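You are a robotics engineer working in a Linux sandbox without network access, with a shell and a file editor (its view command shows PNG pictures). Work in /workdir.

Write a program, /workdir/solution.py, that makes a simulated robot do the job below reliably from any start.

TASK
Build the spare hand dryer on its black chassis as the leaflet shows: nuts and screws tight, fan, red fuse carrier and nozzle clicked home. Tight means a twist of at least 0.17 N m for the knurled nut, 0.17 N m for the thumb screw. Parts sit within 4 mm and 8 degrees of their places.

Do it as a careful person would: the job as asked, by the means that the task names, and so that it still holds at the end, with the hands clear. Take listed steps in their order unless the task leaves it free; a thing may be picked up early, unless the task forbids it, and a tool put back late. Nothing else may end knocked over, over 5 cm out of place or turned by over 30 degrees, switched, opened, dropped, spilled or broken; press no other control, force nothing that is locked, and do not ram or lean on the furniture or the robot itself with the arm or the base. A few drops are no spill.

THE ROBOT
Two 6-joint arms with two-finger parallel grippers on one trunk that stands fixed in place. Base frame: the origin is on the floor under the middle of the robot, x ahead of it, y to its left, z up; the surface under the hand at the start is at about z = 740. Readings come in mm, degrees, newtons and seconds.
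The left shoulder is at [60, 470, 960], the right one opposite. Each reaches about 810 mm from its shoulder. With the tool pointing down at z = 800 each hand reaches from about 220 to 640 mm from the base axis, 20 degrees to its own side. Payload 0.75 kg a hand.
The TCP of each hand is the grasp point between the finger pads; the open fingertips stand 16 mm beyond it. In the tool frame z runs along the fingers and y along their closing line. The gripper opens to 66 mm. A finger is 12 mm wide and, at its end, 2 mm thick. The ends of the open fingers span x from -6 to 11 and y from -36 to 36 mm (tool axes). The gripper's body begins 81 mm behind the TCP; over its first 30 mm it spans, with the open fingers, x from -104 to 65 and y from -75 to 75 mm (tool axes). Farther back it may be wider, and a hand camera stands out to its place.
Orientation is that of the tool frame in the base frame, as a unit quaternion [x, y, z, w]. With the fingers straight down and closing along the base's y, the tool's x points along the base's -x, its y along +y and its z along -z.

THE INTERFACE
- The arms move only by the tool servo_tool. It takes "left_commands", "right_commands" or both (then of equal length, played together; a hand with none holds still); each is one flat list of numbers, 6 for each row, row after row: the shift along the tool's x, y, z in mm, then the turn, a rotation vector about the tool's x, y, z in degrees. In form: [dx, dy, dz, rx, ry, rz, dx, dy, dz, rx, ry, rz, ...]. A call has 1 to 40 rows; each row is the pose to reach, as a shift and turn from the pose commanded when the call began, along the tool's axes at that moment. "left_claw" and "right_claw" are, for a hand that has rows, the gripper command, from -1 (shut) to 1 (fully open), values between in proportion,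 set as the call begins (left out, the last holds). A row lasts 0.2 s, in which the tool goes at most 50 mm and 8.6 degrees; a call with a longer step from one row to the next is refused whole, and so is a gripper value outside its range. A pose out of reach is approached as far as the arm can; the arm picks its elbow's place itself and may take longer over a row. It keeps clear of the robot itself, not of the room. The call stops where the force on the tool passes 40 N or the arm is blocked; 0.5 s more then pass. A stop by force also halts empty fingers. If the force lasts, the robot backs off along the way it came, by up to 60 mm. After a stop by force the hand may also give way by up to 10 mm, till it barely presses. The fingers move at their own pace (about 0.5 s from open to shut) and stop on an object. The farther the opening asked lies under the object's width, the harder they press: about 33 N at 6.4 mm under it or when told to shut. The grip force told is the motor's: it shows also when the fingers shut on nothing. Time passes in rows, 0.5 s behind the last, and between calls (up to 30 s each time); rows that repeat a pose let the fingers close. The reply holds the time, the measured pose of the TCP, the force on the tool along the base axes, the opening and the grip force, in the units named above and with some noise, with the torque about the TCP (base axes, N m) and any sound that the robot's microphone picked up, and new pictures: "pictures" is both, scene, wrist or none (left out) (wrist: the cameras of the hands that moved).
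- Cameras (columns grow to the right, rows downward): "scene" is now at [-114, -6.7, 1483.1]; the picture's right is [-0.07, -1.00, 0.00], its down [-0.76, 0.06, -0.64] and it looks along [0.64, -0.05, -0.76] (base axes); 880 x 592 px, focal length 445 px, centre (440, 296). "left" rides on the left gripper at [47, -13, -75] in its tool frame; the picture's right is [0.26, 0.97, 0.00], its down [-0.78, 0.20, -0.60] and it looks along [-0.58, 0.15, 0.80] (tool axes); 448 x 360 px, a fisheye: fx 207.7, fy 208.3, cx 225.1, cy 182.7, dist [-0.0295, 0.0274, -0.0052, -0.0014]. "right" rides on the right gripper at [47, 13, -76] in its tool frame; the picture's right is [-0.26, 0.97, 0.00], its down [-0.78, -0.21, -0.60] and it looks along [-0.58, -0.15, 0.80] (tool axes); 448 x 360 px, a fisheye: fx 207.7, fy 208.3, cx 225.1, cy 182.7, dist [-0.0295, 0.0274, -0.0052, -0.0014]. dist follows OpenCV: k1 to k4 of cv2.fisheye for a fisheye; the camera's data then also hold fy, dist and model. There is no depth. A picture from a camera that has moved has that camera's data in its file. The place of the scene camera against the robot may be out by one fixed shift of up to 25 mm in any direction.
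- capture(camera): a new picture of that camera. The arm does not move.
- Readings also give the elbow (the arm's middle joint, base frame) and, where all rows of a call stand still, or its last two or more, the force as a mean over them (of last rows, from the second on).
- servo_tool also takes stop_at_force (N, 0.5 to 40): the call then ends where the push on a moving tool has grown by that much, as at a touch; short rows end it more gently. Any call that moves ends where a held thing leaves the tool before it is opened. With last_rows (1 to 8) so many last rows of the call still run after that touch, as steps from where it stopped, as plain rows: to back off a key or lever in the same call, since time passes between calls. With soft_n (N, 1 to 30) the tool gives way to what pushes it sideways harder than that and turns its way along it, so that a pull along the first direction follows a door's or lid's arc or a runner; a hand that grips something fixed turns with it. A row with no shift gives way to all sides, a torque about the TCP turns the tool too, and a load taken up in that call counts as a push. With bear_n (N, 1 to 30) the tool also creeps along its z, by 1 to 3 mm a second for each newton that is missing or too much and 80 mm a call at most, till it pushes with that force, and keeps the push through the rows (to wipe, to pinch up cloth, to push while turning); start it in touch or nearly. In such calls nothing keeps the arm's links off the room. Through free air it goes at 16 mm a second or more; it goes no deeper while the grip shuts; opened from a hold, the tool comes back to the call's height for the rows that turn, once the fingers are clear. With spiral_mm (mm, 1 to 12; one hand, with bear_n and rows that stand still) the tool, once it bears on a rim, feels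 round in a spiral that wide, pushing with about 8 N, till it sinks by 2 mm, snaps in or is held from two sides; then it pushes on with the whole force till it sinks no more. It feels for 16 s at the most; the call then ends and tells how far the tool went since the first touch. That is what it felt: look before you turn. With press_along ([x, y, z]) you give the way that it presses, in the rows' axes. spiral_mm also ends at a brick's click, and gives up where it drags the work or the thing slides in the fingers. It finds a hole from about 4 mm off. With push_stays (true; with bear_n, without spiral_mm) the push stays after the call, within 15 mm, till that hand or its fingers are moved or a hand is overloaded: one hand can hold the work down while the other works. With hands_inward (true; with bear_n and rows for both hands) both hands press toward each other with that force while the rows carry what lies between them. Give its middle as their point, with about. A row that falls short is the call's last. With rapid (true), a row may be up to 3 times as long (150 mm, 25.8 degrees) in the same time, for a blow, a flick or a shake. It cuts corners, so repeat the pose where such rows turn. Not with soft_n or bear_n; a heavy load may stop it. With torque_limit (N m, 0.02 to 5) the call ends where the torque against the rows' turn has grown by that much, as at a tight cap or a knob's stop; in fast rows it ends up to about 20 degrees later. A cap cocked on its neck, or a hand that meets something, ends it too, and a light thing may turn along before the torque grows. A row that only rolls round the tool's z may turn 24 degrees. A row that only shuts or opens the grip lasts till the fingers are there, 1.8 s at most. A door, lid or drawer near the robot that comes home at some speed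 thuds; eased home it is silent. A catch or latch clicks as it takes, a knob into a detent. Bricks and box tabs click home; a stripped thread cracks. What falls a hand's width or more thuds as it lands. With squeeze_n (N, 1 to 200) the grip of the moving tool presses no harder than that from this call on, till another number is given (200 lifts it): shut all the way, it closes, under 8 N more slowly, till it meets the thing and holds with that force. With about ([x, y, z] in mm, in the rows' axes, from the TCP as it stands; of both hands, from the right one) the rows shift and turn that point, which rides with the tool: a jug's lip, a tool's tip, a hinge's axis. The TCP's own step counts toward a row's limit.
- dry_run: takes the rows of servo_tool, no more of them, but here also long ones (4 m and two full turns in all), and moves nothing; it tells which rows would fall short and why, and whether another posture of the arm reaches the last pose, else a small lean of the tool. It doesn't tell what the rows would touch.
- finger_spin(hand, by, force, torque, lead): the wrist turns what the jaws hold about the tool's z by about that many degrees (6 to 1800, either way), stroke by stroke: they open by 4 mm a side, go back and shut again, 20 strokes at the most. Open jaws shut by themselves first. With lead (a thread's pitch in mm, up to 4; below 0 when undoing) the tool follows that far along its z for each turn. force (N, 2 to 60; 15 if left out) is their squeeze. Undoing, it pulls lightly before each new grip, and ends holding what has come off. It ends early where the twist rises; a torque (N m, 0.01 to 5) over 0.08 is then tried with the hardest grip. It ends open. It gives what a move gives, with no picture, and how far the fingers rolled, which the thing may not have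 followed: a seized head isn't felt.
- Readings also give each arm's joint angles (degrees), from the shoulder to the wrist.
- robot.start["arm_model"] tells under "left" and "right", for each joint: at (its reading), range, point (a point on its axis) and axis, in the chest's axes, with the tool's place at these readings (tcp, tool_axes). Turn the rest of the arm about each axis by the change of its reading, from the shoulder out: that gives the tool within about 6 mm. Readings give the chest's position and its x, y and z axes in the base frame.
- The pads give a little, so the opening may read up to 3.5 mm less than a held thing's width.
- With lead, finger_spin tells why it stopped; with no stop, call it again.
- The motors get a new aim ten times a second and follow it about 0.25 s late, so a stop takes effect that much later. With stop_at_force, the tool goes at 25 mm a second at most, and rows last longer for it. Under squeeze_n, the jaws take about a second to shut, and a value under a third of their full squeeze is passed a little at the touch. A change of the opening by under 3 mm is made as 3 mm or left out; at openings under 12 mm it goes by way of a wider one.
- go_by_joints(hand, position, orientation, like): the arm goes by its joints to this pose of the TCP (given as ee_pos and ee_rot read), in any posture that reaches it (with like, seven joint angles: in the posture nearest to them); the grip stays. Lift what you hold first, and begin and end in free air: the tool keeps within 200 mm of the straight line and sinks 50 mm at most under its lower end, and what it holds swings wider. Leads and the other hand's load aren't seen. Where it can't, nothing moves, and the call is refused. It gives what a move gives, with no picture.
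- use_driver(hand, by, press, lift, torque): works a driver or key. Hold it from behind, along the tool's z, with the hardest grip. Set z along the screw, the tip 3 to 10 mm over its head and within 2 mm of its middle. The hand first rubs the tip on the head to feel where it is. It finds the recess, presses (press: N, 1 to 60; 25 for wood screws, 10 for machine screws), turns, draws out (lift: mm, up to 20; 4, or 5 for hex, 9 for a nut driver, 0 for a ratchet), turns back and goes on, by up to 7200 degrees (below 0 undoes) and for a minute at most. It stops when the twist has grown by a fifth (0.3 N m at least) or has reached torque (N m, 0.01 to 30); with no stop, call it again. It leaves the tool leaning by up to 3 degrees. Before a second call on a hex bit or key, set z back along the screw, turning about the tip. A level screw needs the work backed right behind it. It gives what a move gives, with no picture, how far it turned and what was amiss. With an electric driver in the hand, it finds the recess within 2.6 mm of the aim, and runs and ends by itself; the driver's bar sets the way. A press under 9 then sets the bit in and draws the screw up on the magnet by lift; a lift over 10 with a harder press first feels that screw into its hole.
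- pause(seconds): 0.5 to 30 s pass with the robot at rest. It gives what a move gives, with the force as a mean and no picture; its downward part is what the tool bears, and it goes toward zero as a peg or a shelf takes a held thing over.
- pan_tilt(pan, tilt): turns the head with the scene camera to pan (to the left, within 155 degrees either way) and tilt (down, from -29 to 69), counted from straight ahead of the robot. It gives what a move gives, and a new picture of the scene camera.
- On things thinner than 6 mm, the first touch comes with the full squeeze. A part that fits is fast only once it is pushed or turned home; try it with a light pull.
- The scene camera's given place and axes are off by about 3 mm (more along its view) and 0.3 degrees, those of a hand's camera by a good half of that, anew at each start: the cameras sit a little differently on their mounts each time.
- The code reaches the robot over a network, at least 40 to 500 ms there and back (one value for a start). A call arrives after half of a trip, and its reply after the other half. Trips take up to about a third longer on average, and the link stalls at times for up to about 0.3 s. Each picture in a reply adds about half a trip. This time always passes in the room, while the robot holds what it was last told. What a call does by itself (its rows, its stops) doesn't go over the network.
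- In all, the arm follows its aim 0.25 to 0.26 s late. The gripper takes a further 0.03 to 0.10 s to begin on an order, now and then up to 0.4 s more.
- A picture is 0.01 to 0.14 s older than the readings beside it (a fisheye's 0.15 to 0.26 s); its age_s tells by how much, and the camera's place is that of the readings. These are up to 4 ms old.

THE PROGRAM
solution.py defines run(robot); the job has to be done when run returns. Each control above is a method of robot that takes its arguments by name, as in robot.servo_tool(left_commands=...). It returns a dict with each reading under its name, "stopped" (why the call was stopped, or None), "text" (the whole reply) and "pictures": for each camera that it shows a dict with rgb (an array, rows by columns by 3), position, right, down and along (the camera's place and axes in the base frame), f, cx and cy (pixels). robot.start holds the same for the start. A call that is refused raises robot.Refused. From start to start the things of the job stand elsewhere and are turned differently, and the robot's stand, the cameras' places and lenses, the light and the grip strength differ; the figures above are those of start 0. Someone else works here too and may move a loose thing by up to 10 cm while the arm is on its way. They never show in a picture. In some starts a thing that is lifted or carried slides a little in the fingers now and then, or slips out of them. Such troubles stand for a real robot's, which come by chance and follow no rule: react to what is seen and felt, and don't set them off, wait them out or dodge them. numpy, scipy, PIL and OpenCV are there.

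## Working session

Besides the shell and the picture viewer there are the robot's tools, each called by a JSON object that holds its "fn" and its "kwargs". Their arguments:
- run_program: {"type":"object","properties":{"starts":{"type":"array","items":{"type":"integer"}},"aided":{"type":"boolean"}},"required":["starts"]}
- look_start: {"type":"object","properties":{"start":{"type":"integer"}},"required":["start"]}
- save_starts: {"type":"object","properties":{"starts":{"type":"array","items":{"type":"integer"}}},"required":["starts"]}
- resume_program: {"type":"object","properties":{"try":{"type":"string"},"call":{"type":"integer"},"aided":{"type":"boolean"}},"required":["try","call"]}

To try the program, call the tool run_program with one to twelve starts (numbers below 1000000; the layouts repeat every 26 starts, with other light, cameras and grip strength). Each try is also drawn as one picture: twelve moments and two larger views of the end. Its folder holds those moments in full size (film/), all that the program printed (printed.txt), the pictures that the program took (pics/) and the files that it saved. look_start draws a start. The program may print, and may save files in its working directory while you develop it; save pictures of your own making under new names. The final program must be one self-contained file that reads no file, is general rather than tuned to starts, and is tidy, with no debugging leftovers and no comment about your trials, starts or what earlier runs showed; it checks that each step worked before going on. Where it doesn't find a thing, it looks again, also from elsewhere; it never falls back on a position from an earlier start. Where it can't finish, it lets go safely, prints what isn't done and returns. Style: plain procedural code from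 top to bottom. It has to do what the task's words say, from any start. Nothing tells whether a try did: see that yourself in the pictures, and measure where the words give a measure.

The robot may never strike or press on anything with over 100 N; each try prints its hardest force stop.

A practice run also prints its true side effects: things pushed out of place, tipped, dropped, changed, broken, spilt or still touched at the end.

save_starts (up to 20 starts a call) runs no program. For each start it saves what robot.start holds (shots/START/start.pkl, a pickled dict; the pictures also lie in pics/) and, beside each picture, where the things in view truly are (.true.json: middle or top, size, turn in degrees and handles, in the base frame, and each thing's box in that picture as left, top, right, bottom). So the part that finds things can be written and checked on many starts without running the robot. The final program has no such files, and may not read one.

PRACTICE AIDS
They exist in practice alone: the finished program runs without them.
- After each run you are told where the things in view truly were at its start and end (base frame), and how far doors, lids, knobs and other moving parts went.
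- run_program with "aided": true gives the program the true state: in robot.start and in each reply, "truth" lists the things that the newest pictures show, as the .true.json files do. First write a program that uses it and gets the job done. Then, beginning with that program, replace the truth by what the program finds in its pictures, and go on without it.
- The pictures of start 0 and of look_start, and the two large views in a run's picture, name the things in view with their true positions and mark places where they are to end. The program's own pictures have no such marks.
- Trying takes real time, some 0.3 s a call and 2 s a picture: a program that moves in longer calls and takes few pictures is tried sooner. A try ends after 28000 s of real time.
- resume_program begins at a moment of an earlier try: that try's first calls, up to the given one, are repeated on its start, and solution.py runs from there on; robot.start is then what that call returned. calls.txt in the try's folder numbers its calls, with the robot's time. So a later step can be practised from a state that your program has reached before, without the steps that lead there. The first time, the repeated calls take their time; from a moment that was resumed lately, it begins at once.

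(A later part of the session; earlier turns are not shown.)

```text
 223   inspect sensor board [ 47. 303.   6.] 2 1.1 0.85
 227   inspect fan wheel [ 43. 174.   9.] 2 1.7 0.63
 233   inspect motor mount [ 90. 193.   6.] 2 1.02 0.64
 233   plan 9 left True 10.0
 235    seen [ 0.01  0.26 -0.    0.01  0.01 -0.01] 0.98
 242    at [-3.24 -9.08 -1.59 -0.27 -0.07 -1.  ]
 243 Trouble: the motor mount is not in the fingers.
 245   watch fan wheel 0.99
 245   watch motor mount 0.6
 249   inspect fan wheel [ 44. 177.   9.] 2 -1.28 0.03
 251   inspect fan wheel [ 44. 177.   9.] 3 -1.43 0.06
 255   inspect motor mount [101. 193.   6.] 2 0.0 0.01
 257   inspect motor mount [101. 193.   6.] 3 0.0 0.01
 261   inspect fan wheel [ 67. 230.   9.] 2 1.31 0.15
 267   inspect motor mount [-201. -322.    8.] 2 -0.14 0.03
 270   inspect motor mount [-201. -322.    8.] 3 -0.18 0.01
 289 Trouble: the robot refused: row 8 steps farther than a row can; nothing moved.
 290 HEARD thud
 291 Trouble: the robot refused: row 8 steps farther than a row can; nothing moved.
 291 FAILED giving up on the motor mount
 291 @ motor mount clock 771 real 1131 cpu 114 rss 321
 291 Done: motor mount.
 292 Trouble: the robot refused: row 9 steps farther than a row can; nothing moved.
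 293 Trouble: the robot refused: row 8 steps farther than a row can; nothing moved.
 294 Trouble: the robot refused: row 8 steps farther than a row can; nothing moved.
 294 Trouble: the robot refused: row 8 steps farther than a row can; nothing moved.
 294 FAILED giving up on the motor mount
 294 @ motor mount clock 776 real 1135 cpu 114 rss 321
 294 Done: motor mount.
 294 Trouble: the robot refused: row 8 steps farther than a row can; nothing moved.
 294 Trouble: the robot refused: row 8 steps farther than a row can; nothing moved.
 294 Trouble: the robot refused: row 8 steps farther than a row can; nothing moved.
 294 Trouble: the robot refused: row 8 steps farther than a row can; nothing moved.
 294 FAILED giving up on the motor
 294 ABORTED
 294 @ end clock 776 real 1135 cpu 114 rss 321

start 30: the program ran to its end; ended at 1330 s after 520 calls; force stops 0; side effects: none; picture: runs/038_start30/film.png
truly, at the start (base frame, mm): motor middle [644.0, 375.0, 774.0], turned 94.0 degrees; dryer cover middle [547.0, -279.0, 802.0], turned 86.0 degrees; heater cassette middle [537.0, 249.0, 777.0], turned -4.0 degrees; sensor board middle [356.0, 325.0, 776.0], turned -45.0 degrees; air filter middle [387.0, 216.0, 777.0], turned 31.0 degrees; capacitor middle [358.0, 463.0, 752.0], turned 178.0 degrees; motor mount middle [441.0, -85.0, 755.0], turned 171.0 degrees; motor mount middle [635.0, 198.0, 755.0], turned 107.0 degrees; fan wheel middle [519.0, 426.0, 757.0], turned 141.0 degrees; fuse carrier middle [431.0, 250.0, 756.0], turned 83.0 degrees; nozzle middle [345.0, -296.0, 762.0], turned 87.0 degrees; knurled nut middle [329.0, 232.0, 756.0], turned 104.0 degrees; thumb screw middle [392.0, -35.0, 760.0], turned 88.0 degrees; knurled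 nut middle [306.0, 59.0, 752.0], turned 163.0 degrees; thumb screw middle [369.0, -219.0, 761.0], turned -180.0 degrees; grey work board middle [485.0, 30.0, 751.0], turned -90.0 degrees
truly, at the end (base frame, mm): motor middle [567.0, 29.0, 802.0], turned -90.0 degrees; dryer cover middle [547.0, -279.0, 802.0], turned 86.0 degrees; heater cassette middle [489.0, 30.0, 781.0], turned -90.0 degrees; sensor board middle [446.0, 29.0, 781.0], turned 90.0 degrees; air filter middle [493.0, -37.0, 781.0], turned -90.0 degrees; capacitor middle [508.0, 91.0, 779.0], turned 14.0 degrees; motor mount middle [567.0, -28.0, 771.0], turned 145.0 degrees; fan wheel middle [567.0, 29.0, 823.0], turned 20.0 degrees; fuse carrier middle [453.0, 90.0, 769.0], turned 89.0 degrees; nozzle middle [345.0, -296.0, 762.0], turned 87.0 degrees; knurled nut middle [567.0, 88.0, 794.0], turned -2.0 degrees; thumb screw middle [392.0, -35.0, 760.0], turned 88.0 degrees; knurled nut middle [567.0, -28.0, 794.0], turned 59.0 degrees; thumb screw middle [369.0, -219.0, 761.0], turned -180.0 degrees; towel middle [747.0, -343.0, 764.0], its own corners [[850.0, -302.0, 743.0], [813.0, -409.0, 743.0], [671.0, -441.0, 769.0], [760.0, -243.0, 745.0]], 24% lying open
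8.1]
 451 HEARD snap
 451    press 20 [ 1.34 -0.08 -4.99] [-1.3  1.1 16.3]
 452    press 25 [ 1.34 -0.28 -5.2 ] [-5.6  5.3 20.4]
 454 @ fuse carrier clock 1176 real 1704 cpu 116 rss 256
 454 Done: fuse carrier.
 456   plan 87 left True 40.0
 459    seen [-0.09 -0.55 -0.   -0.    0.   -0.13] 1.54
 462    at [-0.49 -0.1  -0.19 -0.08  0.14 -0.01]
 465    hold [ 0.17 -0.11  0.14  0.02 -0.53  0.1 ] 0.15 22.6 [ 0.  -0.1  0.5  0.1 -0.6  0.1] 0.15
 468    hold [-0.    0.02 -0.01  0.01 -0.34  0.02] 2.25 22.6 [ 0.1 -0.  -0.2  0.3 -0.6  0.2] 2.26
 468    sight chassis [-0.15  0.26  0.13 -0.03  0.28 -0.49] 0.72 834
 470    land [ 0.62  0.43 -4.68  0.06 -0.08  0.23] 3.4
 472    lowered [ 1.42 -0.36 -0.14 -0.16 -0.18 -0.09] [-6.6  5.4  5.9]
 477    sight chassis [ 0.26 -0.38  0.73 -0.03  0.24  0.11] 0.78 797
 479    sight chassis [-0.9  -0.58  0.12  0.01  0.07 -0.23] 0.83 716
 479    seat [ 0.91 -0.89 -0.23 -0.44  0.64 -0.11] 1.38 1.4 0.8
 479 @ capacitor clock 1238 real 1785 cpu 123 rss 256
 479 Done: capacitor.
 481   plan 8 left True 0.0
 483    seen [ 0.55 -0.31  0.   -0.04  0.04 -0.29] 0.72
 485    at [-0.34  0.56  0.06  0.22  0.38  0.1 ]
 488    hold [ 0.13 -0.1   0.   -0.33  0.39 -0.13] 0.41 7.8 [ 0.3 -0.1 -0.3 -0.4  0.3 -0.1] 0.41
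 491    hold [ 0.22 -0.16  0.06  0.14  1.01 -0.28] 0.65 7.8 [ 0.9 -0.2  2.1  0.4 -0.2  0.1] 0.89
 491    sight chassis [ 0.4   0.28 -0.25  0.02  0.15  0.11] 0.74 787
 492    land [-0.53  0.45 -6.64 -0.05 -0.03 -0.02] 2.5
 494    lowered [ 1.77 -1.22  4.27 -0.41 -0.37  0.12] [-7.7 11.6  7. ]
 499    sight chassis [ 0.15 -0.57  0.06 -0.05  0.12 -0.13] 0.78 858
 501    sight chassis [-0.39  0.55  0.56  0.09  0.07  0.14] 0.73 923
 501    seat [ 1.45 -0.91  1.81  0.24 -0.06 -0.13] 0.8 2.5 0.3
 501 @ sensor board clock 1287 real 1868 cpu 125 rss 256
 501 Done: sensor board.
 503   plan 10000 right True 0.0
 503 Trouble: no hand can bring the cover to its place.
 504   watch cover 0.0
 508   inspect cover [  28. -309.   53.] 2 0.71 1.71
 508   plan 10000 right True 0.0
 508 Trouble: no hand can bring the cover to its place.
 510   watch cover 0.0
 514   inspect cover [  29. -308.   53.] 2 0.69 1.72
 514   plan 10000 right True 0.0
 514 Trouble: no hand can bring the cover to its place.
 516   watch cover 0.0
 520   inspect cover [  29. -308.   53.] 2 0.69 1.75
 520   plan 10000 right True 0.0
 520 Trouble: no hand can bring the cover to its place.
 520 FAILED giving up on the cover
 520 ABORTED
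 520 @ end clock 1330 real 1901 cpu 128 rss 256

start 34: the program ran to its end; ended at 2028 s after 947 calls; force stops 1, the hardest at 45 N; side effects: none; picture: runs/038_start34/film.png
truly, at the start (base frame, mm): motor middle [450.0, 9.0, 774.0], turned -111.0 degrees; dryer cover middle [533.0, -453.0, 802.0], turned -83.0 degrees; heater cassette middle [348.0, -60.0, 777.0], turned 126.0 degrees; sensor board middle [514.0, 142.0, 776.0], turned -33.0 degrees; air filter middle [450.0, 194.0, 777.0], turned 163.0 degrees; capacitor middle [365.0, 247.0, 752.0], turned -179.0 degrees; motor mount middle [306.0, 149.0, 750.0], turned -106.0 degrees; motor mount middle [329.0, -259.0, 755.0], turned 163.0 degrees; fan wheel middle [623.0, 108.0, 758.0], turned 165.0 degrees; fuse carrier middle [524.0, 1.0, 756.0], turned 84.0 degrees; nozzle middle [366.0, -453.0, 762.0], turned 27.0 degrees; knurled nut middle [594.0, 235.0, 751.0], turned -180.0 degrees; thumb screw middle [513.0, -286.0, 760.0], turned 144.0 degrees; knurled nut middle [410.0, 123.0, 756.0], turned -135.0 degrees; thumb screw middle [360.0, -383.0, 764.0], turned 90.0 degrees; grey work board middle [485.0, -170.0, 751.0], turned -90.0 degrees
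truly, at the end (base frame, mm): dryer cover middle [521.0, -169.0, 806.0], turned -90.0 degrees; heater cassette middle [488.0, -169.0, 781.0], turned 90.0 degrees; sensor board middle [460.0, -172.0, 786.0], turned 84.0 degrees; fuse carrier middle [452.0, -110.0, 769.0], turned 90.0 degrees; nozzle middle [485.0, -169.0, 857.0], turned 90.0 degrees; thumb screw middle [606.0, -101.0, 851.0], turned 85.0 degrees; thumb screw middle [434.0, -239.0, 851.0], turned 129.0 degrees
36  0.28  0.02  0.53  0.24] 0.96 0.5 0.6
 859 @ cover clock 1860 real 2604 cpu 171 rss 261
 859 Done: cover.
 861   watch thumb screw 0.79
 865   inspect thumb screw [  -7. -116.   11.] 2 0.88 0.45
 865   plan 31 right True 30.0
 867    seen [-0.1   0.14  0.01  0.03 -0.02 -0.04] 1.09
 870    at [-0.21 -0.71 -0.28 -0.1   0.17 -0.26]
 873    hold [-0.35  0.02  0.01  0.03 -0.65 -0.03] 1.34 22.4 [-0.6 -0.   0.4  0.1 -0.9 -0. ] 1.35
 876    hold [-0.03  0.01  0.01  0.    0.01 -0.  ] 1.53 22.4 [-0.3 -0.   0.6  0.  -0.3  0. ] 1.55
 876    sight cover [ 0.78 -1.19 -0.05 -0.1   0.04  0.06] 0.92 385
 877    land [ 1.91  0.03 -1.49  0.33 -0.57 -0.23] 5.6
 878    land [ 0.54  0.06 -3.92  0.21 -0.58 -0.19] 3.8
 880    thread 0.0 -0.2 -8.2
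 883 @ thumb screw clock 1909 real 2687 cpu 172 rss 261
 883 Done: thumb screw.
 885   plan 1 right True 1.0
 887    seen [-0.25 -0.09  0.    0.01 -0.    0.06] 1.28
 891    at [-0.57 -0.42 -0.46 -0.26 -0.01 -0.07]
 894    hold [-0.26 -0.02 -0.01  0.03 -1.56  0.03] 1.89 22.4 [-0.6 -0.   0.3  0.1  3.8 -0. ] 2.01
 897    hold [ 0.01 -0.01  0.    0.   -0.43  0.01] 1.92 22.4 [ 0.  -0.  -0.   0.3 -2.   0.1] 1.98
 897    sight cover [ 0.15  0.6  -0.2  -0.29 -0.33 -0.96] 0.75 883
 899    land [ 0.48 -1.25 -4.83 -0.2  -0.24 -0.22] 4.9
 901    thread -0.1 -0.2 -16.5
 904 @ thumb screw clock 1947 real 2755 cpu 173 rss 261
 904 Done: thumb screw.
 906   plan 1 right True 1.0
 909    seen [ 0.17 -0.55  0.03 -0.07 -0.03  0.22] 0.76
 912    at [ 0.3  -0.9  -0.56  0.12 -0.09 -0.33]
 915    hold [-0.36  0.02 -0.09 -0.14  3.05  0.16] 0.63 52.9 [ 0.3  0.  -1.2 -0.4  0.1  0.7] 0.65
 918    hold [ 0.2   0.03 -0.07  0.08 -2.29 -0.05] 0.49 52.9 [ 0.8  0.1 -1.2  0.7 -3.7 -0.1] 0.65
 918    sight cover [ 0.11  0.22 -0.91  0.02 -0.23  0.69] 0.77 733
 922    land [ 1.06  0.57 -4.41  0.41 -0.3  -0.08] 3.6
 924    lowered [ 1.22  0.68  1.35  0.27 -0.26 -0.03] [3.4 2.2 6.6]
 929    sight cover [ 0.85  0.35 -1.3  -0.08 -0.11  0.01] 0.92 627
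 931    sight cover [-0.04  0.6   0.24 -0.04 -0.21 -0.2 ] 0.83 874
 931    seat [ 0.18 -0.15  6.09  0.63 -1.05  0.6 ] 0.71 0.7 1.4
 940    press 5 [-1.85  1.53 -1.02] [-5.2 -2.6 10. ]
 941    press 10 [-2.17  1.97 -2.34] [-4.4 -1.2 13.4]
 942    press 15 [-3.15  0.65 -5.16] [-4.9 -3.3 15.1]
 943 HEARD snap
 943    press 20 [-2.28  0.43 -5.9 ] [ 2.7  2.5 20.6]
 944    press 25 [-1.87  0.21 -6.4 ] [-0.4  0.  24.2]
 946 @ nozzle clock 2022 real 2949 cpu 175 rss 261
 946 Done: nozzle.
 947 @ end clock 2028 real 2953 cpu 175 rss 261

start 36: the program ran to its end; ended at 852 s after 389 calls; force stops 2, the hardest at 50 N; side effects: none; picture: runs/038_start36/film.png
truly, at the start (base frame, mm): motor middle [566.0, 314.0, 774.0], turned 31.0 degrees; dryer cover middle [480.0, -251.0, 802.0], turned 166.0 degrees; heater cassette middle [346.0, 262.0, 777.0], turned -116.0 degrees; sensor board middle [390.0, 177.0, 776.0], turned 28.0 degrees; air filter middle [446.0, 463.0, 748.0], turned 47.0 degrees; capacitor middle [309.0, 375.0, 775.0], turned -2.0 degrees; motor mount middle [416.0, 229.0, 755.0], turned 134.0 degrees; motor mount middle [354.0, 385.0, 755.0], turned -147.0 degrees; fan wheel middle [550.0, 182.0, 758.0], turned 90.0 degrees; fuse carrier middle [420.0, 417.0, 756.0], turned 43.0 degrees; nozzle middle [294.0, -284.0, 762.0], turned -83.0 degrees; knurled nut middle [293.0, 36.0, 756.0], turned -119.0 degrees; thumb screw middle [268.0, -142.0, 760.0], turned 149.0 degrees; knurled nut middle [266.0, 327.0, 756.0], turned 18.0 degrees; thumb screw middle [320.0, -219.0, 761.0], turned -1.0 degrees; grey work board middle [435.0, 30.0, 751.0], turned -90.0 degrees
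truly, at the end (base frame, mm): motor middle [534.0, 17.0, 802.0], turned -92.0 degrees; dryer cover middle [498.0, -271.0, 802.0], turned 176.0 degrees; heater cassette middle [346.0, 262.0, 777.0], turned -116.0 degrees; sensor board middle [390.0, 177.0, 776.0], turned 28.0 degrees; air filter middle [446.0, 463.0, 748.0], turned 47.0 degrees; capacitor middle [309.0, 375.0, 775.0], turned -2.0 degrees; motor mount middle [532.0, -41.0, 771.0], turned -17.0 degrees; fan wheel middle [550.0, 182.0, 758.0], turned 90.0 degrees; fuse carrier middle [420.0, 417.0, 756.0], turned 43.0 degrees; nozzle middle [294.0, -284.0, 762.0], turned -83.0 degrees; knurled nut middle [535.0, 74.0, 794.0], turned -39.0 degrees; knurled nut middle [113.0, 136.0, 53.0], turned 61.0 degrees; thumb screw middle [320.0, -219.0, 761.0], turned -1.0 degrees; grey work board middle [435.0, 30.0, 751.0], turned -90.0 degrees; dryer chassis middle [487.0, 18.0, 795.0], turned -92.0 degrees
 than a row can; nothing moved.
 361 Trouble: the robot refused: row 5 steps farther than a row can; nothing moved.
 361 FAILED giving up on the air filter
 361 @ air filter clock 850 real 1393 cpu 135 rss 319
 361 Done: air filter.
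 361 Trouble: the robot refused: row 5 steps farther than a row can; nothing moved.
 361 Trouble: the robot refused: row 5 steps farther than a row can; nothing moved.
 361 Trouble: the robot refused: row 5 steps farther than a row can; nothing moved.
 361 Trouble: the robot refused: row 5 steps farther than a row can; nothing moved.
 361 FAILED giving up on the heater cassette
 361 @ heater cassette clock 850 real 1394 cpu 135 rss 319
 361 Done: heater cassette.
 361 Trouble: the robot refused: row 5 steps farther than a row can; nothing moved.
 361 Trouble: the robot refused: row 5 steps farther than a row can; nothing moved.
 361 Trouble: the robot refused: row 5 steps farther than a row can; nothing moved.
 361 Trouble: the robot refused: row 5 steps farther than a row can; nothing moved.
 361 FAILED giving up on the fuse carrier
 361 @ fuse carrier clock 850 real 1395 cpu 135 rss 319
 361 Done: fuse carrier.
 361 Trouble: the robot refused: row 5 steps farther than a row can; nothing moved.
 361 Trouble: the robot refused: row 5 steps farther than a row can; nothing moved.
 361 Trouble: the robot refused: row 5 steps farther than a row can; nothing moved.
 361 Trouble: the robot refused: row 5 steps farther than a row can; nothing moved.
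 361 FAILED giving up on the capacitor
 361 @ capacitor clock 850 real 1395 cpu 136 rss 319
 361 Done: capacitor.
 361 Trouble: the robot refused: row 5 steps farther than a row can; nothing moved.
 361 Trouble: the robot refused: row 5 steps farther than a row can; nothing moved.
 361 Trouble: the robot refused: row 5 steps farther than a row can; nothing moved.
 361 Trouble: the robot refused: row 5 steps farther than a row can; nothing moved.
 361 FAILED giving up on the sensor board
 361 @ sensor board clock 850 real 1396 cpu 136 rss 319
 361 Done: sensor board.
 361 Trouble: the robot refused: row 5 steps farther than a row can; nothing moved.
 361 Trouble: the robot refused: row 5 steps farther than a row can; nothing moved.
 361 Trouble: the robot refused: row 5 steps farther than a row can; nothing moved.
 361 Trouble: the robot refused: row 5 steps farther than a row can; nothing moved.
 361 FAILED giving up on the cover
 361 ABORTED
 361 @ end clock 850 real 1396 cpu 136 rss 319

start 42: the program ran to its end; ended at 328 s after 115 calls; force stops 1, the hardest at 41 N; side effects: none; picture: runs/038_start42/film.png
truly, at the start (base frame, mm): motor middle [492.0, 127.0, 774.0], turned -40.0 degrees; dryer cover middle [456.0, -442.0, 802.0], turned 7.0 degrees; heater cassette middle [465.0, 312.0, 750.0], turned -3.0 degrees; sensor board middle [485.0, 28.0, 776.0], turned -6.0 degrees; air filter middle [270.0, 23.0, 777.0], turned -4.0 degrees; capacitor middle [588.0, 232.0, 775.0], turned 15.0 degrees; motor mount middle [295.0, 242.0, 755.0], turned -40.0 degrees; motor mount middle [566.0, 38.0, 755.0], turned -17.0 degrees; fan wheel middle [287.0, -132.0, 758.0], turned -29.0 degrees; fuse carrier middle [379.0, 84.0,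 756.0], turned 29.0 degrees; nozzle middle [310.0, -425.0, 762.0], turned -90.0 degrees; knurled nut middle [312.0, -59.0, 756.0], turned -95.0 degrees; thumb screw middle [327.0, -209.0, 760.0], turned -77.0 degrees; knurled nut middle [385.0, 223.0, 756.0], turned 132.0 degrees; thumb screw middle [310.0, -333.0, 764.0], turned 90.0 degrees; grey work board middle [435.0, -120.0, 751.0], turned -90.0 degrees
truly, at the end (base frame, mm): motor middle [492.0, 127.0, 774.0], turned -40.0 degrees; dryer cover middle [456.0, -442.0, 802.0], turned 7.0 degrees; heater cassette middle [465.0, 312.0, 750.0], turned -3.0 degrees; sensor board middle [485.0, 28.0, 776.0], turned -6.0 degrees; air filter middle [270.0, 23.0, 777.0], turned -4.0 degrees; capacitor middle [588.0, 232.0, 775.0], turned 15.0 degrees; motor mount middle [295.0, 242.0, 755.0], turned -40.0 degrees; motor mount middle [566.0, 38.0, 755.0], turned -17.0 degrees; fan wheel middle [287.0, -132.0, 758.0], turned -29.0 degrees; fuse carrier middle [379.0, 84.0, 756.0], turned 29.0 degrees; nozzle middle [310.0, -425.0, 762.0], turned -90.0 degrees; knurled nut middle [312.0, -59.0, 756.0], turned -95.0 degrees; thumb screw middle [327.0, -209.0, 760.0], turned -77.0 degrees; knurled nut middle [385.0, 223.0, 756.0], turned 132.0 degrees; thumb screw middle [310.0, -333.0, 764.0], turned 90.0 degrees
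  40 @ calibrated clock 130 real 95 cpu 4 rss 143
  69   inspect heater cassette [ -5. 432.   2.] 2 1.2 0.96
  73   inspect motor mount [-174.  362.    6.] 2 1.25 0.79
  77   inspect capacitor [118. 351.  26.] 2 1.27 0.76
  81   inspect knurled nut [-84. 343.   7.] 2 1.09 0.7
  85   inspect motor [ 22. 246.  25.] 2 0.64 0.09
  87   inspect motor [ 22. 246.  25.] 3 0.62 0.22
  91   inspect fuse carrier [-91. 203.   7.] 2 1.25 0.36
  95   inspect motor mount [ 96. 158.   6.] 2 0.95 0.67
  99   inspect sensor board [ 15. 148.  28.] 2 0.85 1.59
 103   inspect air filter [-199.  143.   30.] 2 1.7 0.37
 108   inspect knurled nut [-158.   62.    7.] 2 1.2 0.64
 112   inspect fan wheel [-183.  -11.   11.] 2 2.06 0.95
 113 STOPPED stopped in row 16 (right hand): the force on the tool passed its limit at 41 N (the readings are from after the stop); the commanded pose is now the measured one
 113 Trouble: the right arm was stopped in row 16 (right hand): the force on the tool passed its limit at 41 N (the readings are from after the stop); the commanded pose is now the measured one. Not done: motor mount, motor mount, motor, knurled nut, knurled nut, fan wheel, air filter, heater cassette, fuse carrier, capacitor, sensor board, cover, thumb screw, thumb screw, nozzle.
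 115 @ end clock 328 real 540 cpu 66 rss 251

start 45: the program ran to its end; ended at 1165 s after 425 calls; force stops 0; side effects: none; picture: runs/038_start45/film.png
truly, at the start (base frame, mm): motor middle [673.0, 311.0, 774.0], turned 168.0 degrees; dryer cover middle [562.0, -198.0, 802.0], turned -8.0 degrees; heater cassette middle [556.0, 409.0, 777.0], turned -165.0 degrees; sensor board middle [700.0, 206.0, 776.0], turned -73.0 degrees; air filter middle [544.0, 348.0, 777.0], turned 55.0 degrees; capacitor middle [448.0, 240.0, 775.0], turned 106.0 degrees; motor mount middle [539.0, 249.0, 755.0], turned -82.0 degrees; motor mount middle [407.0, 68.0, 755.0], turned 170.0 degrees; fan wheel middle [632.0, 194.0, 758.0], turned -35.0 degrees; fuse carrier middle [403.0, -88.0, 756.0], turned 107.0 degrees; nozzle middle [410.0, -275.0, 762.0], turned -90.0 degrees; knurled nut middle [384.0, 244.0, 756.0], turned 135.0 degrees; thumb screw middle [357.0, 197.0, 751.0], turned -58.0 degrees; knurled nut middle [412.0, 396.0, 756.0], turned -38.0 degrees; thumb screw middle [410.0, -183.0, 764.0], turned 90.0 degrees; grey work board middle [535.0, 30.0, 751.0], turned -90.0 degrees
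truly, at the end (base frame, mm): motor middle [608.0, 35.0, 797.0], turned 92.0 degrees; dryer cover middle [562.0, -197.0, 802.0], turned -8.0 degrees; heater cassette middle [556.0, 409.0, 777.0], turned -165.0 degrees; sensor board middle [700.0, 206.0, 776.0], turned -73.0 degrees; air filter middle [544.0, 348.0, 777.0], turned 55.0 degrees; capacitor middle [448.0, 240.0, 775.0], turned 106.0 degrees; motor mount middle [606.0, 96.0, 772.0], turned 167.0 degrees; motor mount middle [407.0, 68.0, 755.0], turned 170.0 degrees; fan wheel middle [632.0, 194.0, 758.0], turned -35.0 degrees; fuse carrier middle [403.0, -88.0, 756.0], turned 107.0 degrees; nozzle middle [410.0, -275.0, 762.0], turned -90.0 degrees; knurled nut middle [384.0, 244.0, 756.0], turned 135.0 degrees; thumb screw middle [357.0, 197.0, 751.0], turned -58.0 degrees; knurled nut middle [412.0, 396.0, 756.0], turned -38.0 degrees; thumb screw middle [410.0, -183.0, 764.0], turned 90.0 degrees; dryer chassis middle [563.0, 36.0, 795.0], turned -88.0 degrees
  0.68] 0.83
 373    at [ 0.13  0.13  0.66  0.   -0.12  0.04]
 376    hold [-0.1  -0.04  0.13  0.84  2.47 -0.38] 0.82 43.3 [-0.2 -0.   0.4  0.9  2.6 -0.5] 0.83
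 379    hold [0.04 0.03 0.06 0.04 0.83 0.2 ] 0.74 42.9 [ 0.   0.2  1.   1.1  2.8 -1.3] 1.01
 379    sight chassis [-1.82  2.25  0.45  0.19  0.26  0.55] 0.7 1050
 381    land [ 1.24 -1.42  0.25 -0.5  -0.41 -0.05] 2.1
 382    land [ 1.2   0.72 -0.29 -0.51 -0.8   0.2 ] 2.4
 383    land [-0.92 -0.18 -0.18 -0.07 -0.6  -0.14] 3.0
 384    land [ 0.49 -0.46 -0.41 -0.37 -0.79  0.07] 2.3
 387    hold [-0.01  0.01  0.04  0.03  0.58 -0.02] 0.72 42.9 [ 0.   0.1  0.9  1.   2.3 -1.7] 0.99
 387    sight chassis [ 0.06  0.08  0.13  0.06  0.21 -0.05] 0.65 1067
 390    land [ 0.08 -0.78 -0.7   0.03 -0.26 -0.04] 4.0
 391    land [-0.3  -0.53 -1.71 -0.08 -0.05 -0.1 ] 3.9
 392    land [ 2.22 -0.25 -0.55 -0.3  -0.3   0.16] 1.6
 393    land [-0.36 -0.73 -1.8  -0.06 -0.17 -0.18] 2.5
 394    land [-0.37 -0.1  -1.62 -0.06 -0.1   0.1 ] 4.0
 395    land [ 1.95 -1.5   1.27 -0.42 -0.33  0.29] 3.5
 398    hold [ 0.2   0.    0.04 -0.01  0.21 -0.59] 0.81 42.9 [ 0.1  0.1  0.7  0.   1.1 -1.5] 0.91
 398    sight chassis [-0.59 -0.05  0.3   0.22  0.19  0.19] 0.67 1126
 399    land [ 1.27 -0.36  1.13 -0.24 -0.61 -0.21] 1.2
 400    land [ 0.15  1.08 -0.63 -0.24 -0.3   0.17] 2.2
 401    land [-0.61 -0.83  0.01 -0.37 -0.41 -0.15] 1.4
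 402    land [-0.12 -1.65  0.31 -0.45 -0.37 -0.09] 1.3
 403    land [ 2.15 -0.61  1.58 -0.49 -0.75  0.11] 1.6
 404    land [ 0.19 -1.13  0.21 -0.44 -0.38 -0.06] 1.7
 407    hold [ 0.14  0.    0.06  0.08  0.41 -0.58] 0.89 42.9 [-0.1  0.1  0.7  0.   0.6 -1. ] 0.95
 407    sight chassis [0.3  0.17 0.54 0.18 0.25 0.02] 0.67 1082
 409    land [ 2.88  0.03  0.31 -0.3  -0.62 -0.1 ] 2.4
 410    land [-0.83  0.31 -4.02  0.05 -0.18 -0.29] 0.9
 412    lowered [-0.03 -0.42 -0.58  0.04  0.07  0.07] [-10.8   9.5   2.3]
 417    sight chassis [ 0.5   0.3   0.15  0.06  0.05 -0.  ] 0.8 1047
 419    sight chassis [-1.28 -0.68  0.4   0.21  0.02  0.17] 0.82 1250
 419    seat [ 1.   -0.34 -5.51  5.94 -0.21 -0.24] 0.61 6.4 5.9
 422    sight chassis [ 0.33 -0.1   0.06  0.    0.12 -0.21] 0.79 1382
 422    seat [-0.13 -0.14 -4.74  5.9   0.04 -0.43] 0.6 5.6 5.9
 425    sight chassis [ 0.65  0.06  0.36  0.02 -0.12  0.12] 0.68 1373
 425    seat [-0.75 -0.32 -4.68  6.03  0.17 -0.47] 0.58 5.7 6.0
 425 Trouble: the motor does not sit in its place.
 425 FAILED giving up on the motor
 425 ABORTED
 425 @ end clock 1164 real 1668 cpu 130 rss 251

start 71: the program ran to its end; ended at 1104 s after 420 calls; force stops 0; side effects: none; picture: runs/038_start71/film.png
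truly, at the start (base frame, mm): motor middle [673.0, 311.0, 774.0], turned 168.0 degrees; dryer cover middle [562.0, -198.0, 802.0], turned -8.0 degrees; heater cassette middle [556.0, 409.0, 777.0], turned -165.0 degrees; sensor board middle [700.0, 206.0, 776.0], turned -73.0 degrees; air filter middle [544.0, 348.0, 777.0], turned 55.0 degrees; capacitor middle [448.0, 240.0, 775.0], turned 106.0 degrees; motor mount middle [539.0, 249.0, 755.0], turned -82.0 degrees; motor mount middle [407.0, 68.0, 755.0], turned 170.0 degrees; fan wheel middle [632.0, 194.0, 758.0], turned -35.0 degrees; fuse carrier middle [403.0, -88.0, 756.0], turned 107.0 degrees; nozzle middle [410.0, -275.0, 762.0], turned -90.0 degrees; knurled nut middle [384.0, 244.0, 756.0], turned 135.0 degrees; thumb screw middle [357.0, 197.0, 751.0], turned -58.0 degrees; knurled nut middle [412.0, 396.0, 756.0], turned -38.0 degrees; thumb screw middle [410.0, -183.0, 764.0], turned 90.0 degrees; grey work board middle [535.0, 30.0, 751.0], turned -90.0 degrees
truly, at the end (base frame, mm): motor middle [612.0, 31.0, 797.0], turned 90.0 degrees; dryer cover middle [562.0, -198.0, 802.0], turned -8.0 degrees; heater cassette middle [556.0, 409.0, 777.0], turned -165.0 degrees; sensor board middle [700.0, 206.0, 776.0], turned -73.0 degrees; air filter middle [544.0, 348.0, 777.0], turned 55.0 degrees; capacitor middle [448.0, 240.0, 775.0], turned 106.0 degrees; motor mount middle [611.0, 92.0, 772.0], turned -155.0 degrees; motor mount middle [423.0, 16.0, 755.0], turned 172.0 degrees; fan wheel middle [632.0, 194.0, 758.0], turned -35.0 degrees; fuse carrier middle [403.0, -88.0, 756.0], turned 107.0 degrees; nozzle middle [410.0, -275.0, 762.0], turned -90.0 degrees; knurled nut middle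 [384.0, 244.0, 756.0], turned 135.0 degrees; thumb screw middle [357.0, 197.0, 751.0], turned -58.0 degrees; knurled nut middle [412.0, 396.0, 756.0], turned -38.0 degrees; thumb screw middle [410.0, -183.0, 764.0], turned 90.0 degrees; dryer chassis middle [566.0, 33.0, 795.0], turned -89.0 degrees
0.13
 344   inspect motor [43. -1. 48.] 2 0.38 0.04
 346   inspect motor [43. -1. 48.] 3 0.41 0.16
 349   inspect motor [43. -1. 48.] 4 0.56 0.48
 349   plan 132 left True 40.0
 351    seen [ 0.23  0.15 -0.02  0.05  0.    0.67] 0.74
 355    at [ 0.09  0.23 -1.13  0.01  0.18  0.26]
 358    hold [ 0.01 -0.02  0.11  1.36  2.62 -0.62] 0.77 43.0 [-0.2  0.1  0.7  1.4  2.8 -0.7] 0.82
 361    hold [-0.08  0.04  0.02  0.05  1.92 -0.23] 0.71 43.0 [-0.3  0.1  0.9  0.6  2.9 -1.1] 0.88
 361    sight chassis [-0.15  0.12  0.15  0.19  0.2   0.2 ] 0.66 1128
 364    land [-0.61 -0.41 -4.07  0.37 -0.06 -0.1 ] 1.0
 366    lowered [-0.35 -0.63 -0.57  0.2   0.03 -0.05] [-8.9  6.8  3.3]
 371    sight chassis [ 0.1   0.22  0.06  0.08  0.04 -0.1 ] 0.8 1083
 373    sight chassis [-0.79 -0.28  0.47  0.24  0.03  0.14] 0.8 1301
 373    seat [ 0.45 -0.06 -5.05  5.99 -0.45  0.34] 0.55 5.8 6.0
 376    sight chassis [ 0.68 -0.03 -0.04 -0.03  0.07 -0.05] 0.79 1372
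 376    seat [-0.32  0.06 -4.99  5.98 -0.4   0.4 ] 0.6 5.7 6.0
 379    sight chassis [-0.22  0.25  0.02  0.1   0.02  0.05] 0.68 1321
 379    seat [-0.31 -0.19 -4.77  6.09 -0.28  0.51] 0.6 5.7 6.1
 379 Trouble: the motor does not sit in its place.
 381   watch motor 0.0
 386   inspect motor [43. -0. 48.] 2 0.43 0.09
 388   inspect motor [43. -0. 48.] 3 0.45 0.14
 391   inspect motor [43. -0. 48.] 4 0.6 0.5
 391   plan 145 left True 40.0
 393    seen [ 0.03  0.29 -0.01  0.07  0.    0.28] 0.83
 397    at [ 0.21 -0.66 -0.28  0.09 -0.19 -0.09]
 400    hold [-0.58  0.05 -0.13  0.46  2.21 -0.17] 0.72 43.0 [-0.4  0.  -0.6  0.7  2.1 -0.1] 0.73
 403    hold [ 0.32  0.01  0.08  0.18  1.76 -0.51] 0.9 42.9 [ 0.1  0.1  0.7  0.2  2.2 -0.8] 0.96
 403    sight chassis [-1.56  1.48  0.1   0.18  0.21  0.73] 0.7 1037
 405    land [-0.48  0.14 -3.47 -0.1  -0.05 -0.25] 2.3
 407    lowered [-0.13 -0.71 -0.59 -0.1  -0.   -0.1 ] [-19.   16.7   0.6]
 412    sight chassis [-0.13  0.15 -0.02  0.08  0.07 -0.11] 0.8 1074
 414    sight chassis [-0.47 -0.52  0.47  0.19  0.03  0.21] 0.8 1294
 414    seat [ 0.42 -0.21 -4.8   5.85 -0.53 -0.96] 0.56 5.6 6.0
 417    sight chassis [-0.03  0.14  0.04 -0.07  0.17 -0.11] 0.79 1372
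 417    seat [ 0.08 -0.3  -4.56  5.88 -0.51 -0.92] 0.6 5.5 6.0
 420    sight chassis [ 0.38  0.36 -0.18  0.14 -0.08 -0.02] 0.69 1343
 420    seat [-0.36 -0.63 -4.7   5.79 -0.29 -0.86] 0.61 5.8 5.9
 420 Trouble: the motor does not sit in its place.
 420 FAILED giving up on the motor
 420 ABORTED
 420 @ end clock 1104 real 1377 cpu 115 rss 321

start 60: the program ran to its end; ended at 404 s after 139 calls; force stops 0; side effects: none; picture: runs/038_start60/film.png
truly, at the start (base frame, mm): motor middle [450.0, 9.0, 774.0], turned -111.0 degrees; dryer cover middle [533.0, -453.0, 802.0], turned -83.0 degrees; heater cassette middle [348.0, -60.0, 777.0], turned 126.0 degrees; sensor board middle [514.0, 142.0, 776.0], turned -33.0 degrees; air filter middle [450.0, 194.0, 777.0], turned 163.0 degrees; capacitor middle [365.0, 247.0, 752.0], turned -179.0 degrees; motor mount middle [306.0, 149.0, 750.0], turned -106.0 degrees; motor mount middle [329.0, -259.0, 755.0], turned 163.0 degrees; fan wheel middle [623.0, 108.0, 758.0], turned 165.0 degrees; fuse carrier middle [524.0, 1.0, 756.0], turned 84.0 degrees; nozzle middle [366.0, -453.0, 762.0], turned 27.0 degrees; knurled nut middle [594.0, 235.0, 751.0], turned -180.0 degrees; thumb screw middle [513.0, -286.0, 760.0], turned 144.0 degrees; knurled nut middle [410.0, 123.0, 756.0], turned -135.0 degrees; thumb screw middle [360.0, -383.0, 764.0], turned 90.0 degrees; grey work board middle [485.0, -170.0, 751.0], turned -90.0 degrees
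truly, at the end (base frame, mm): motor middle [450.0, 9.0, 774.0], turned -111.0 degrees; dryer cover middle [533.0, -453.0, 802.0], turned -83.0 degrees; heater cassette middle [348.0, -60.0, 777.0], turned 126.0 degrees; sensor board middle [514.0, 142.0, 776.0], turned -33.0 degrees; air filter middle [450.0, 194.0, 777.0], turned 163.0 degrees; capacitor middle [365.0, 247.0, 752.0], turned -179.0 degrees; motor mount middle [306.0, 149.0, 750.0], turned -106.0 degrees; motor mount middle [329.0, -259.0, 755.0], turned 163.0 degrees; fan wheel middle [623.0, 108.0, 758.0], turned 165.0 degrees; fuse carrier middle [524.0, 1.0, 756.0], turned 84.0 degrees; nozzle middle [366.0, -453.0, 762.0], turned 27.0 degrees; knurled nut middle [594.0, 235.0, 751.0], turned -180.0 degrees; thumb screw middle [513.0, -286.0, 760.0], turned 144.0 degrees; knurled nut middle [410.0, 123.0, 756.0], turned -135.0 degrees; thumb screw middle [360.0, -383.0, 764.0], turned 90.0 degrees
  43 @ calibrated clock 141 real 99 cpu 4 rss 143
  74   inspect capacitor [-155.  415.    4.] 2 2.06 0.03
  76   inspect capacitor [-155.  415.    4.] 3 2.04 0.3
  80   inspect knurled nut [ 74. 405.   3.] 2 0.99 0.3
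  84   inspect air filter [-70. 364.  27.] 2 1.64 0.07
  86   inspect air filter [-70. 364.  27.] 3 1.68 0.48
  90   inspect motor mount [-214.  320.    2.] 2 1.14 0.46
  94   inspect sensor board [ -6. 312.  29.] 2 1.1 2.18
  98   inspect knurled nut [-110.  293.    8.] 2 1.2 0.83
 102   inspect fan wheel [103. 278.  10.] 2 1.39 1.28
 106   inspect motor [-70. 180.  25.] 2 0.57 0.04
 108   inspect motor [-70. 180.  25.] 3 0.58 0.11
 110   inspect motor [-70. 180.  25.] 4 0.65 0.24
 115   inspect fuse carrier [  4. 171.   7.] 2 1.21 0.33
 119   inspect heater cassette [-172.  110.   28.] 2 1.68 0.1
 121   inspect heater cassette [-172.  110.   28.] 3 1.52 0.03
 123   inspect heater cassette [-172.  110.   28.] 4 1.4 0.06
 125   inspect heater cassette [-172.  110.   28.] 5 1.35 0.06
 129   inspect motor mount [-192.  -89.    6.] 2 -1 0
 131   inspect motor mount [-192.  -89.    6.] 3 -1 0
 135   inspect thumb screw [  -7. -116.   11.] 2 -1 0
 135 Trouble: the robot refused: row 1 steps farther than a row can; nothing moved. Not done: motor mount, motor mount, motor, knurled nut, knurled nut.
 135 Trouble: the robot refused: row 1 steps farther than a row can; nothing moved.
 135 Trouble: the robot refused: row 1 steps farther than a row can; nothing moved.
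 135 Trouble: the robot refused: row 1 steps farther than a row can; nothing moved.
 135 @ end clock 404 real 533 cpu 55 rss 250

start 97: the program ran to its end; ended at 433 s after 150 calls; force stops 0; side effects: none; picture: runs/038_start97/film.png
truly, at the start (base frame, mm): motor middle [673.0, 311.0, 774.0], turned 168.0 degrees; dryer cover middle [562.0, -198.0, 802.0], turned -8.0 degrees; heater cassette middle [556.0, 409.0, 777.0], turned -165.0 degrees; sensor board middle [700.0, 206.0, 776.0], turned -73.0 degrees; air filter middle [544.0, 348.0, 777.0], turned 55.0 degrees; capacitor middle [448.0, 240.0, 775.0], turned 106.0 degrees; motor mount middle [539.0, 249.0, 755.0], turned -82.0 degrees; motor mount middle [407.0, 68.0, 755.0], turned 170.0 degrees; fan wheel middle [632.0, 194.0, 758.0], turned -35.0 degrees; fuse carrier middle [403.0, -88.0, 756.0], turned 107.0 degrees; nozzle middle [410.0, -275.0, 762.0], turned -90.0 degrees; knurled nut middle [384.0, 244.0, 756.0], turned 135.0 degrees; thumb screw middle [357.0, 197.0, 751.0], turned -58.0 degrees; knurled nut middle [412.0, 396.0, 756.0], turned -38.0 degrees; thumb screw middle [410.0, -183.0, 764.0], turned 90.0 degrees; grey work board middle [535.0, 30.0, 751.0], turned -90.0 degrees
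truly, at the end (base frame, mm): motor middle [673.0, 311.0, 774.0], turned 168.0 degrees; dryer cover middle [562.0, -198.0, 802.0], turned -8.0 degrees; heater cassette middle [556.0, 409.0, 777.0], turned -165.0 degrees; sensor board middle [700.0, 206.0, 776.0], turned -73.0 degrees; air filter middle [544.0, 348.0, 777.0], turned 55.0 degrees; capacitor middle [448.0, 240.0, 775.0], turned 106.0 degrees; motor mount middle [539.0, 249.0, 755.0], turned -82.0 degrees; motor mount middle [407.0, 68.0, 755.0], turned 170.0 degrees; fan wheel middle [632.0, 194.0, 758.0], turned -35.0 degrees; fuse carrier middle [403.0, -88.0, 756.0], turned 107.0 degrees; nozzle middle [410.0, -275.0, 762.0], turned -90.0 degrees; knurled nut middle [384.0, 244.0, 756.0], turned 135.0 degrees; thumb screw middle [357.0, 197.0, 751.0], turned -58.0 degrees; knurled nut middle [412.0, 396.0, 756.0], turned -38.0 degrees; thumb screw middle [410.0, -183.0, 764.0], turned 90.0 degrees; grey work board middle [535.0, 30.0, 751.0], turned -90.0 degrees
  41 @ calibrated clock 145 real 100 cpu 5 rss 143
  70   inspect heater cassette [-15. 379.  29.] 2 0.67 0.23
  74   inspect knurled nut [-159.  366.    7.] 2 0.9 0.78
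  78   inspect air filter [-27. 318.  28.] 2 1.35 0.42
  82   inspect motor [102. 281.  25.] 2 0.54 0.32
  86   inspect motor mount [-32. 219.   6.] 2 1.25 0.71
  90   inspect knurled nut [-187.  213.    7.] 2 0.94 0.83
  94   inspect capacitor [-123.  209.   25.] 2 0.94 0.66
  98   inspect sensor board [130. 176.  26.] 2 0.71 1.64
 102   inspect thumb screw [-214.  166.    3.] 2 0.93 0.23
 106   inspect fan wheel [ 62. 164.   9.] 2 1.43 1.21
 110   inspect motor mount [-163.   38.    6.] 2 1.21 0.64
 114   inspect fuse carrier [-167. -118.    7.] 2 1.56 0.43
 118   inspect screw holder [-160. -181.    8.] 2 1.16 1.54
 123   inspect thumb screw [-159. -212.   14.] 2 0.87 0.23
 127   inspect cover [  -7. -228.   52.] 2 0.85 1.39
 131   inspect nozzle [-160. -305.   12.] 2 0.89 3.47
 131 @ stock clock 392 real 658 cpu 96 rss 253
 133   plan 10000 right True 0.0
 133 Trouble: no hand can bring the cover to its place.
 134   watch cover 0.0
 138   inspect cover [  -7. -227.   53.] 2 0.7 1.59
 138   plan 10000 right True 0.0
 138 Trouble: no hand can bring the cover to its place.
 140   watch cover 0.0
 144   inspect cover [  -7. -227.   53.] 2 0.68 1.69
 144   plan 10000 right True 0.0
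 144 Trouble: no hand can bring the cover to its place.
 146   watch cover 0.0
 150   inspect cover [  -7. -227.   53.] 2 0.72 1.66
 150   plan 10000 right True 0.0
 150 Trouble: no hand can bring the cover to its place.
 150 FAILED giving up on the cover
 150 ABORTED
 150 @ end clock 433 real 694 cpu 99 rss 253

start 84: the program ran to its end; ended at 521 s after 187 calls; force stops 0; side effects: none; picture: runs/038_start84/film.png
truly, at the start (base frame, mm): motor middle [388.0, 265.0, 774.0], turned -1.0 degrees; dryer cover middle [473.0, -406.0, 802.0], turned 81.0 degrees; heater cassette middle [453.0, 142.0, 777.0], turned -122.0 degrees; sensor board middle [287.0, 19.0, 776.0], turned -158.0 degrees; air filter middle [388.0, 179.0, 777.0], turned -146.0 degrees; capacitor middle [352.0, 20.0, 775.0], turned -150.0 degrees; motor mount middle [326.0, -184.0, 755.0], turned 40.0 degrees; motor mount middle [296.0, -56.0, 755.0], turned -152.0 degrees; fan wheel middle [572.0, 36.0, 758.0], turned 5.0 degrees; fuse carrier middle [571.0, 193.0, 756.0], turned 56.0 degrees; nozzle middle [312.0, -465.0, 762.0], turned -4.0 degrees; knurled nut middle [483.0, 26.0, 756.0], turned -88.0 degrees; thumb screw middle [285.0, -124.0, 760.0], turned 115.0 degrees; knurled nut middle [537.0, 131.0, 756.0], turned -169.0 degrees; thumb screw middle [289.0, -369.0, 761.0], turned -32.0 degrees; grey work board middle [435.0, -120.0, 751.0], turned -90.0 degrees
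truly, at the end (base frame, mm): motor middle [388.0, 265.0, 774.0], turned -1.0 degrees; dryer cover middle [530.0, -422.0, 802.0], turned 99.0 degrees; heater cassette middle [453.0, 142.0, 777.0], turned -122.0 degrees; sensor board middle [287.0, 19.0, 776.0], turned -158.0 degrees; air filter middle [388.0, 179.0, 777.0], turned -146.0 degrees; capacitor middle [352.0, 20.0, 775.0], turned -150.0 degrees; motor mount middle [326.0, -184.0, 755.0], turned 40.0 degrees; motor mount middle [296.0, -56.0, 755.0], turned -152.0 degrees; fan wheel middle [572.0, 36.0, 758.0], turned 5.0 degrees; fuse carrier middle [571.0, 193.0, 756.0], turned 56.0 degrees; nozzle middle [312.0, -465.0, 762.0], turned -4.0 degrees; knurled nut middle [506.0, 115.0, 756.0], turned -92.0 degrees; thumb screw middle [285.0, -124.0, 760.0], turned 115.0 degrees; knurled nut middle [537.0, 131.0, 756.0], turned -169.0 degrees; thumb screw middle [289.0, -369.0, 761.0], turned -32.0 degrees
  42 @ calibrated clock 137 real 97 cpu 5 rss 143
  71   inspect motor [-83. 385.  25.] 2 0.49 0.23
  75   inspect fuse carrier [100. 313.   6.] 2 1.22 0.42
  79   inspect air filter [-83. 300.  28.] 2 1.36 0.6
  83   inspect heater cassette [-18. 262.  28.] 2 0.02 0.04
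  85   inspect heater cassette [-18. 262.  28.] 3 0.37 0.06
  87   inspect heater cassette [-18. 262.  28.] 4 0.47 0.28
  91   inspect knurled nut [ 66. 251.   7.] 2 0.98 0.74
  95   inspect fan wheel [102. 156.  10.] 2 1.18 0.94
  99   inspect knurled nut [ 13. 146.   7.] 2 -0.02 0.23
 102   inspect knurled nut [ 13. 146.   7.] 3 -0.45 0.22
 106   inspect capacitor [-118.  140.   25.] 2 1.27 0.5
 110   inspect sensor board [-183.  139.   28.] 2 0.47 0.82
 114   inspect motor mount [-174.   64.    6.] 2 0.99 0.65
 118   inspect thumb screw [-185.   -4.   11.] 2 1.17 0.55
 122   inspect motor mount [-144.  -64.    6.] 2 1.28 0.8
 126   inspect screw holder [-159. -185.    7.] 2 2.19 2.59
 130   inspect thumb screw [-180. -248.   12.] 2 0.66 0.1
 132   inspect thumb screw [-180. -248.   12.] 3 0.8 0.2
 136   inspect cover [   4. -286.   52.] 2 1.09 1.2
 140   inspect nozzle [-157. -345.   12.] 2 0.8 2.05
 146   inspect knurled nut [ 13. 146.   7.] 2 -1.04 0.13
 149   inspect knurled nut [ 13. 146.   7.] 3 -1.04 0.08
 153   inspect knurled nut [-163. -222.    5.] 2 0.11 0.14
 155   inspect knurled nut [-163. -222.    5.] 3 0.11 0.14
 182 Trouble: the robot refused: row 1 steps farther than a row can; nothing moved. Not done: cover, thumb screw, thumb screw, nozzle.
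 183 Trouble: the robot refused: row 1 steps farther than a row can; nothing moved.
 183 Trouble: the robot refused: row 1 steps farther than a row can; nothing moved.
 183 Trouble: the robot refused: row 1 steps farther than a row can; nothing moved.
 183 @ end clock 520 real 792 cpu 102 rss 267
```

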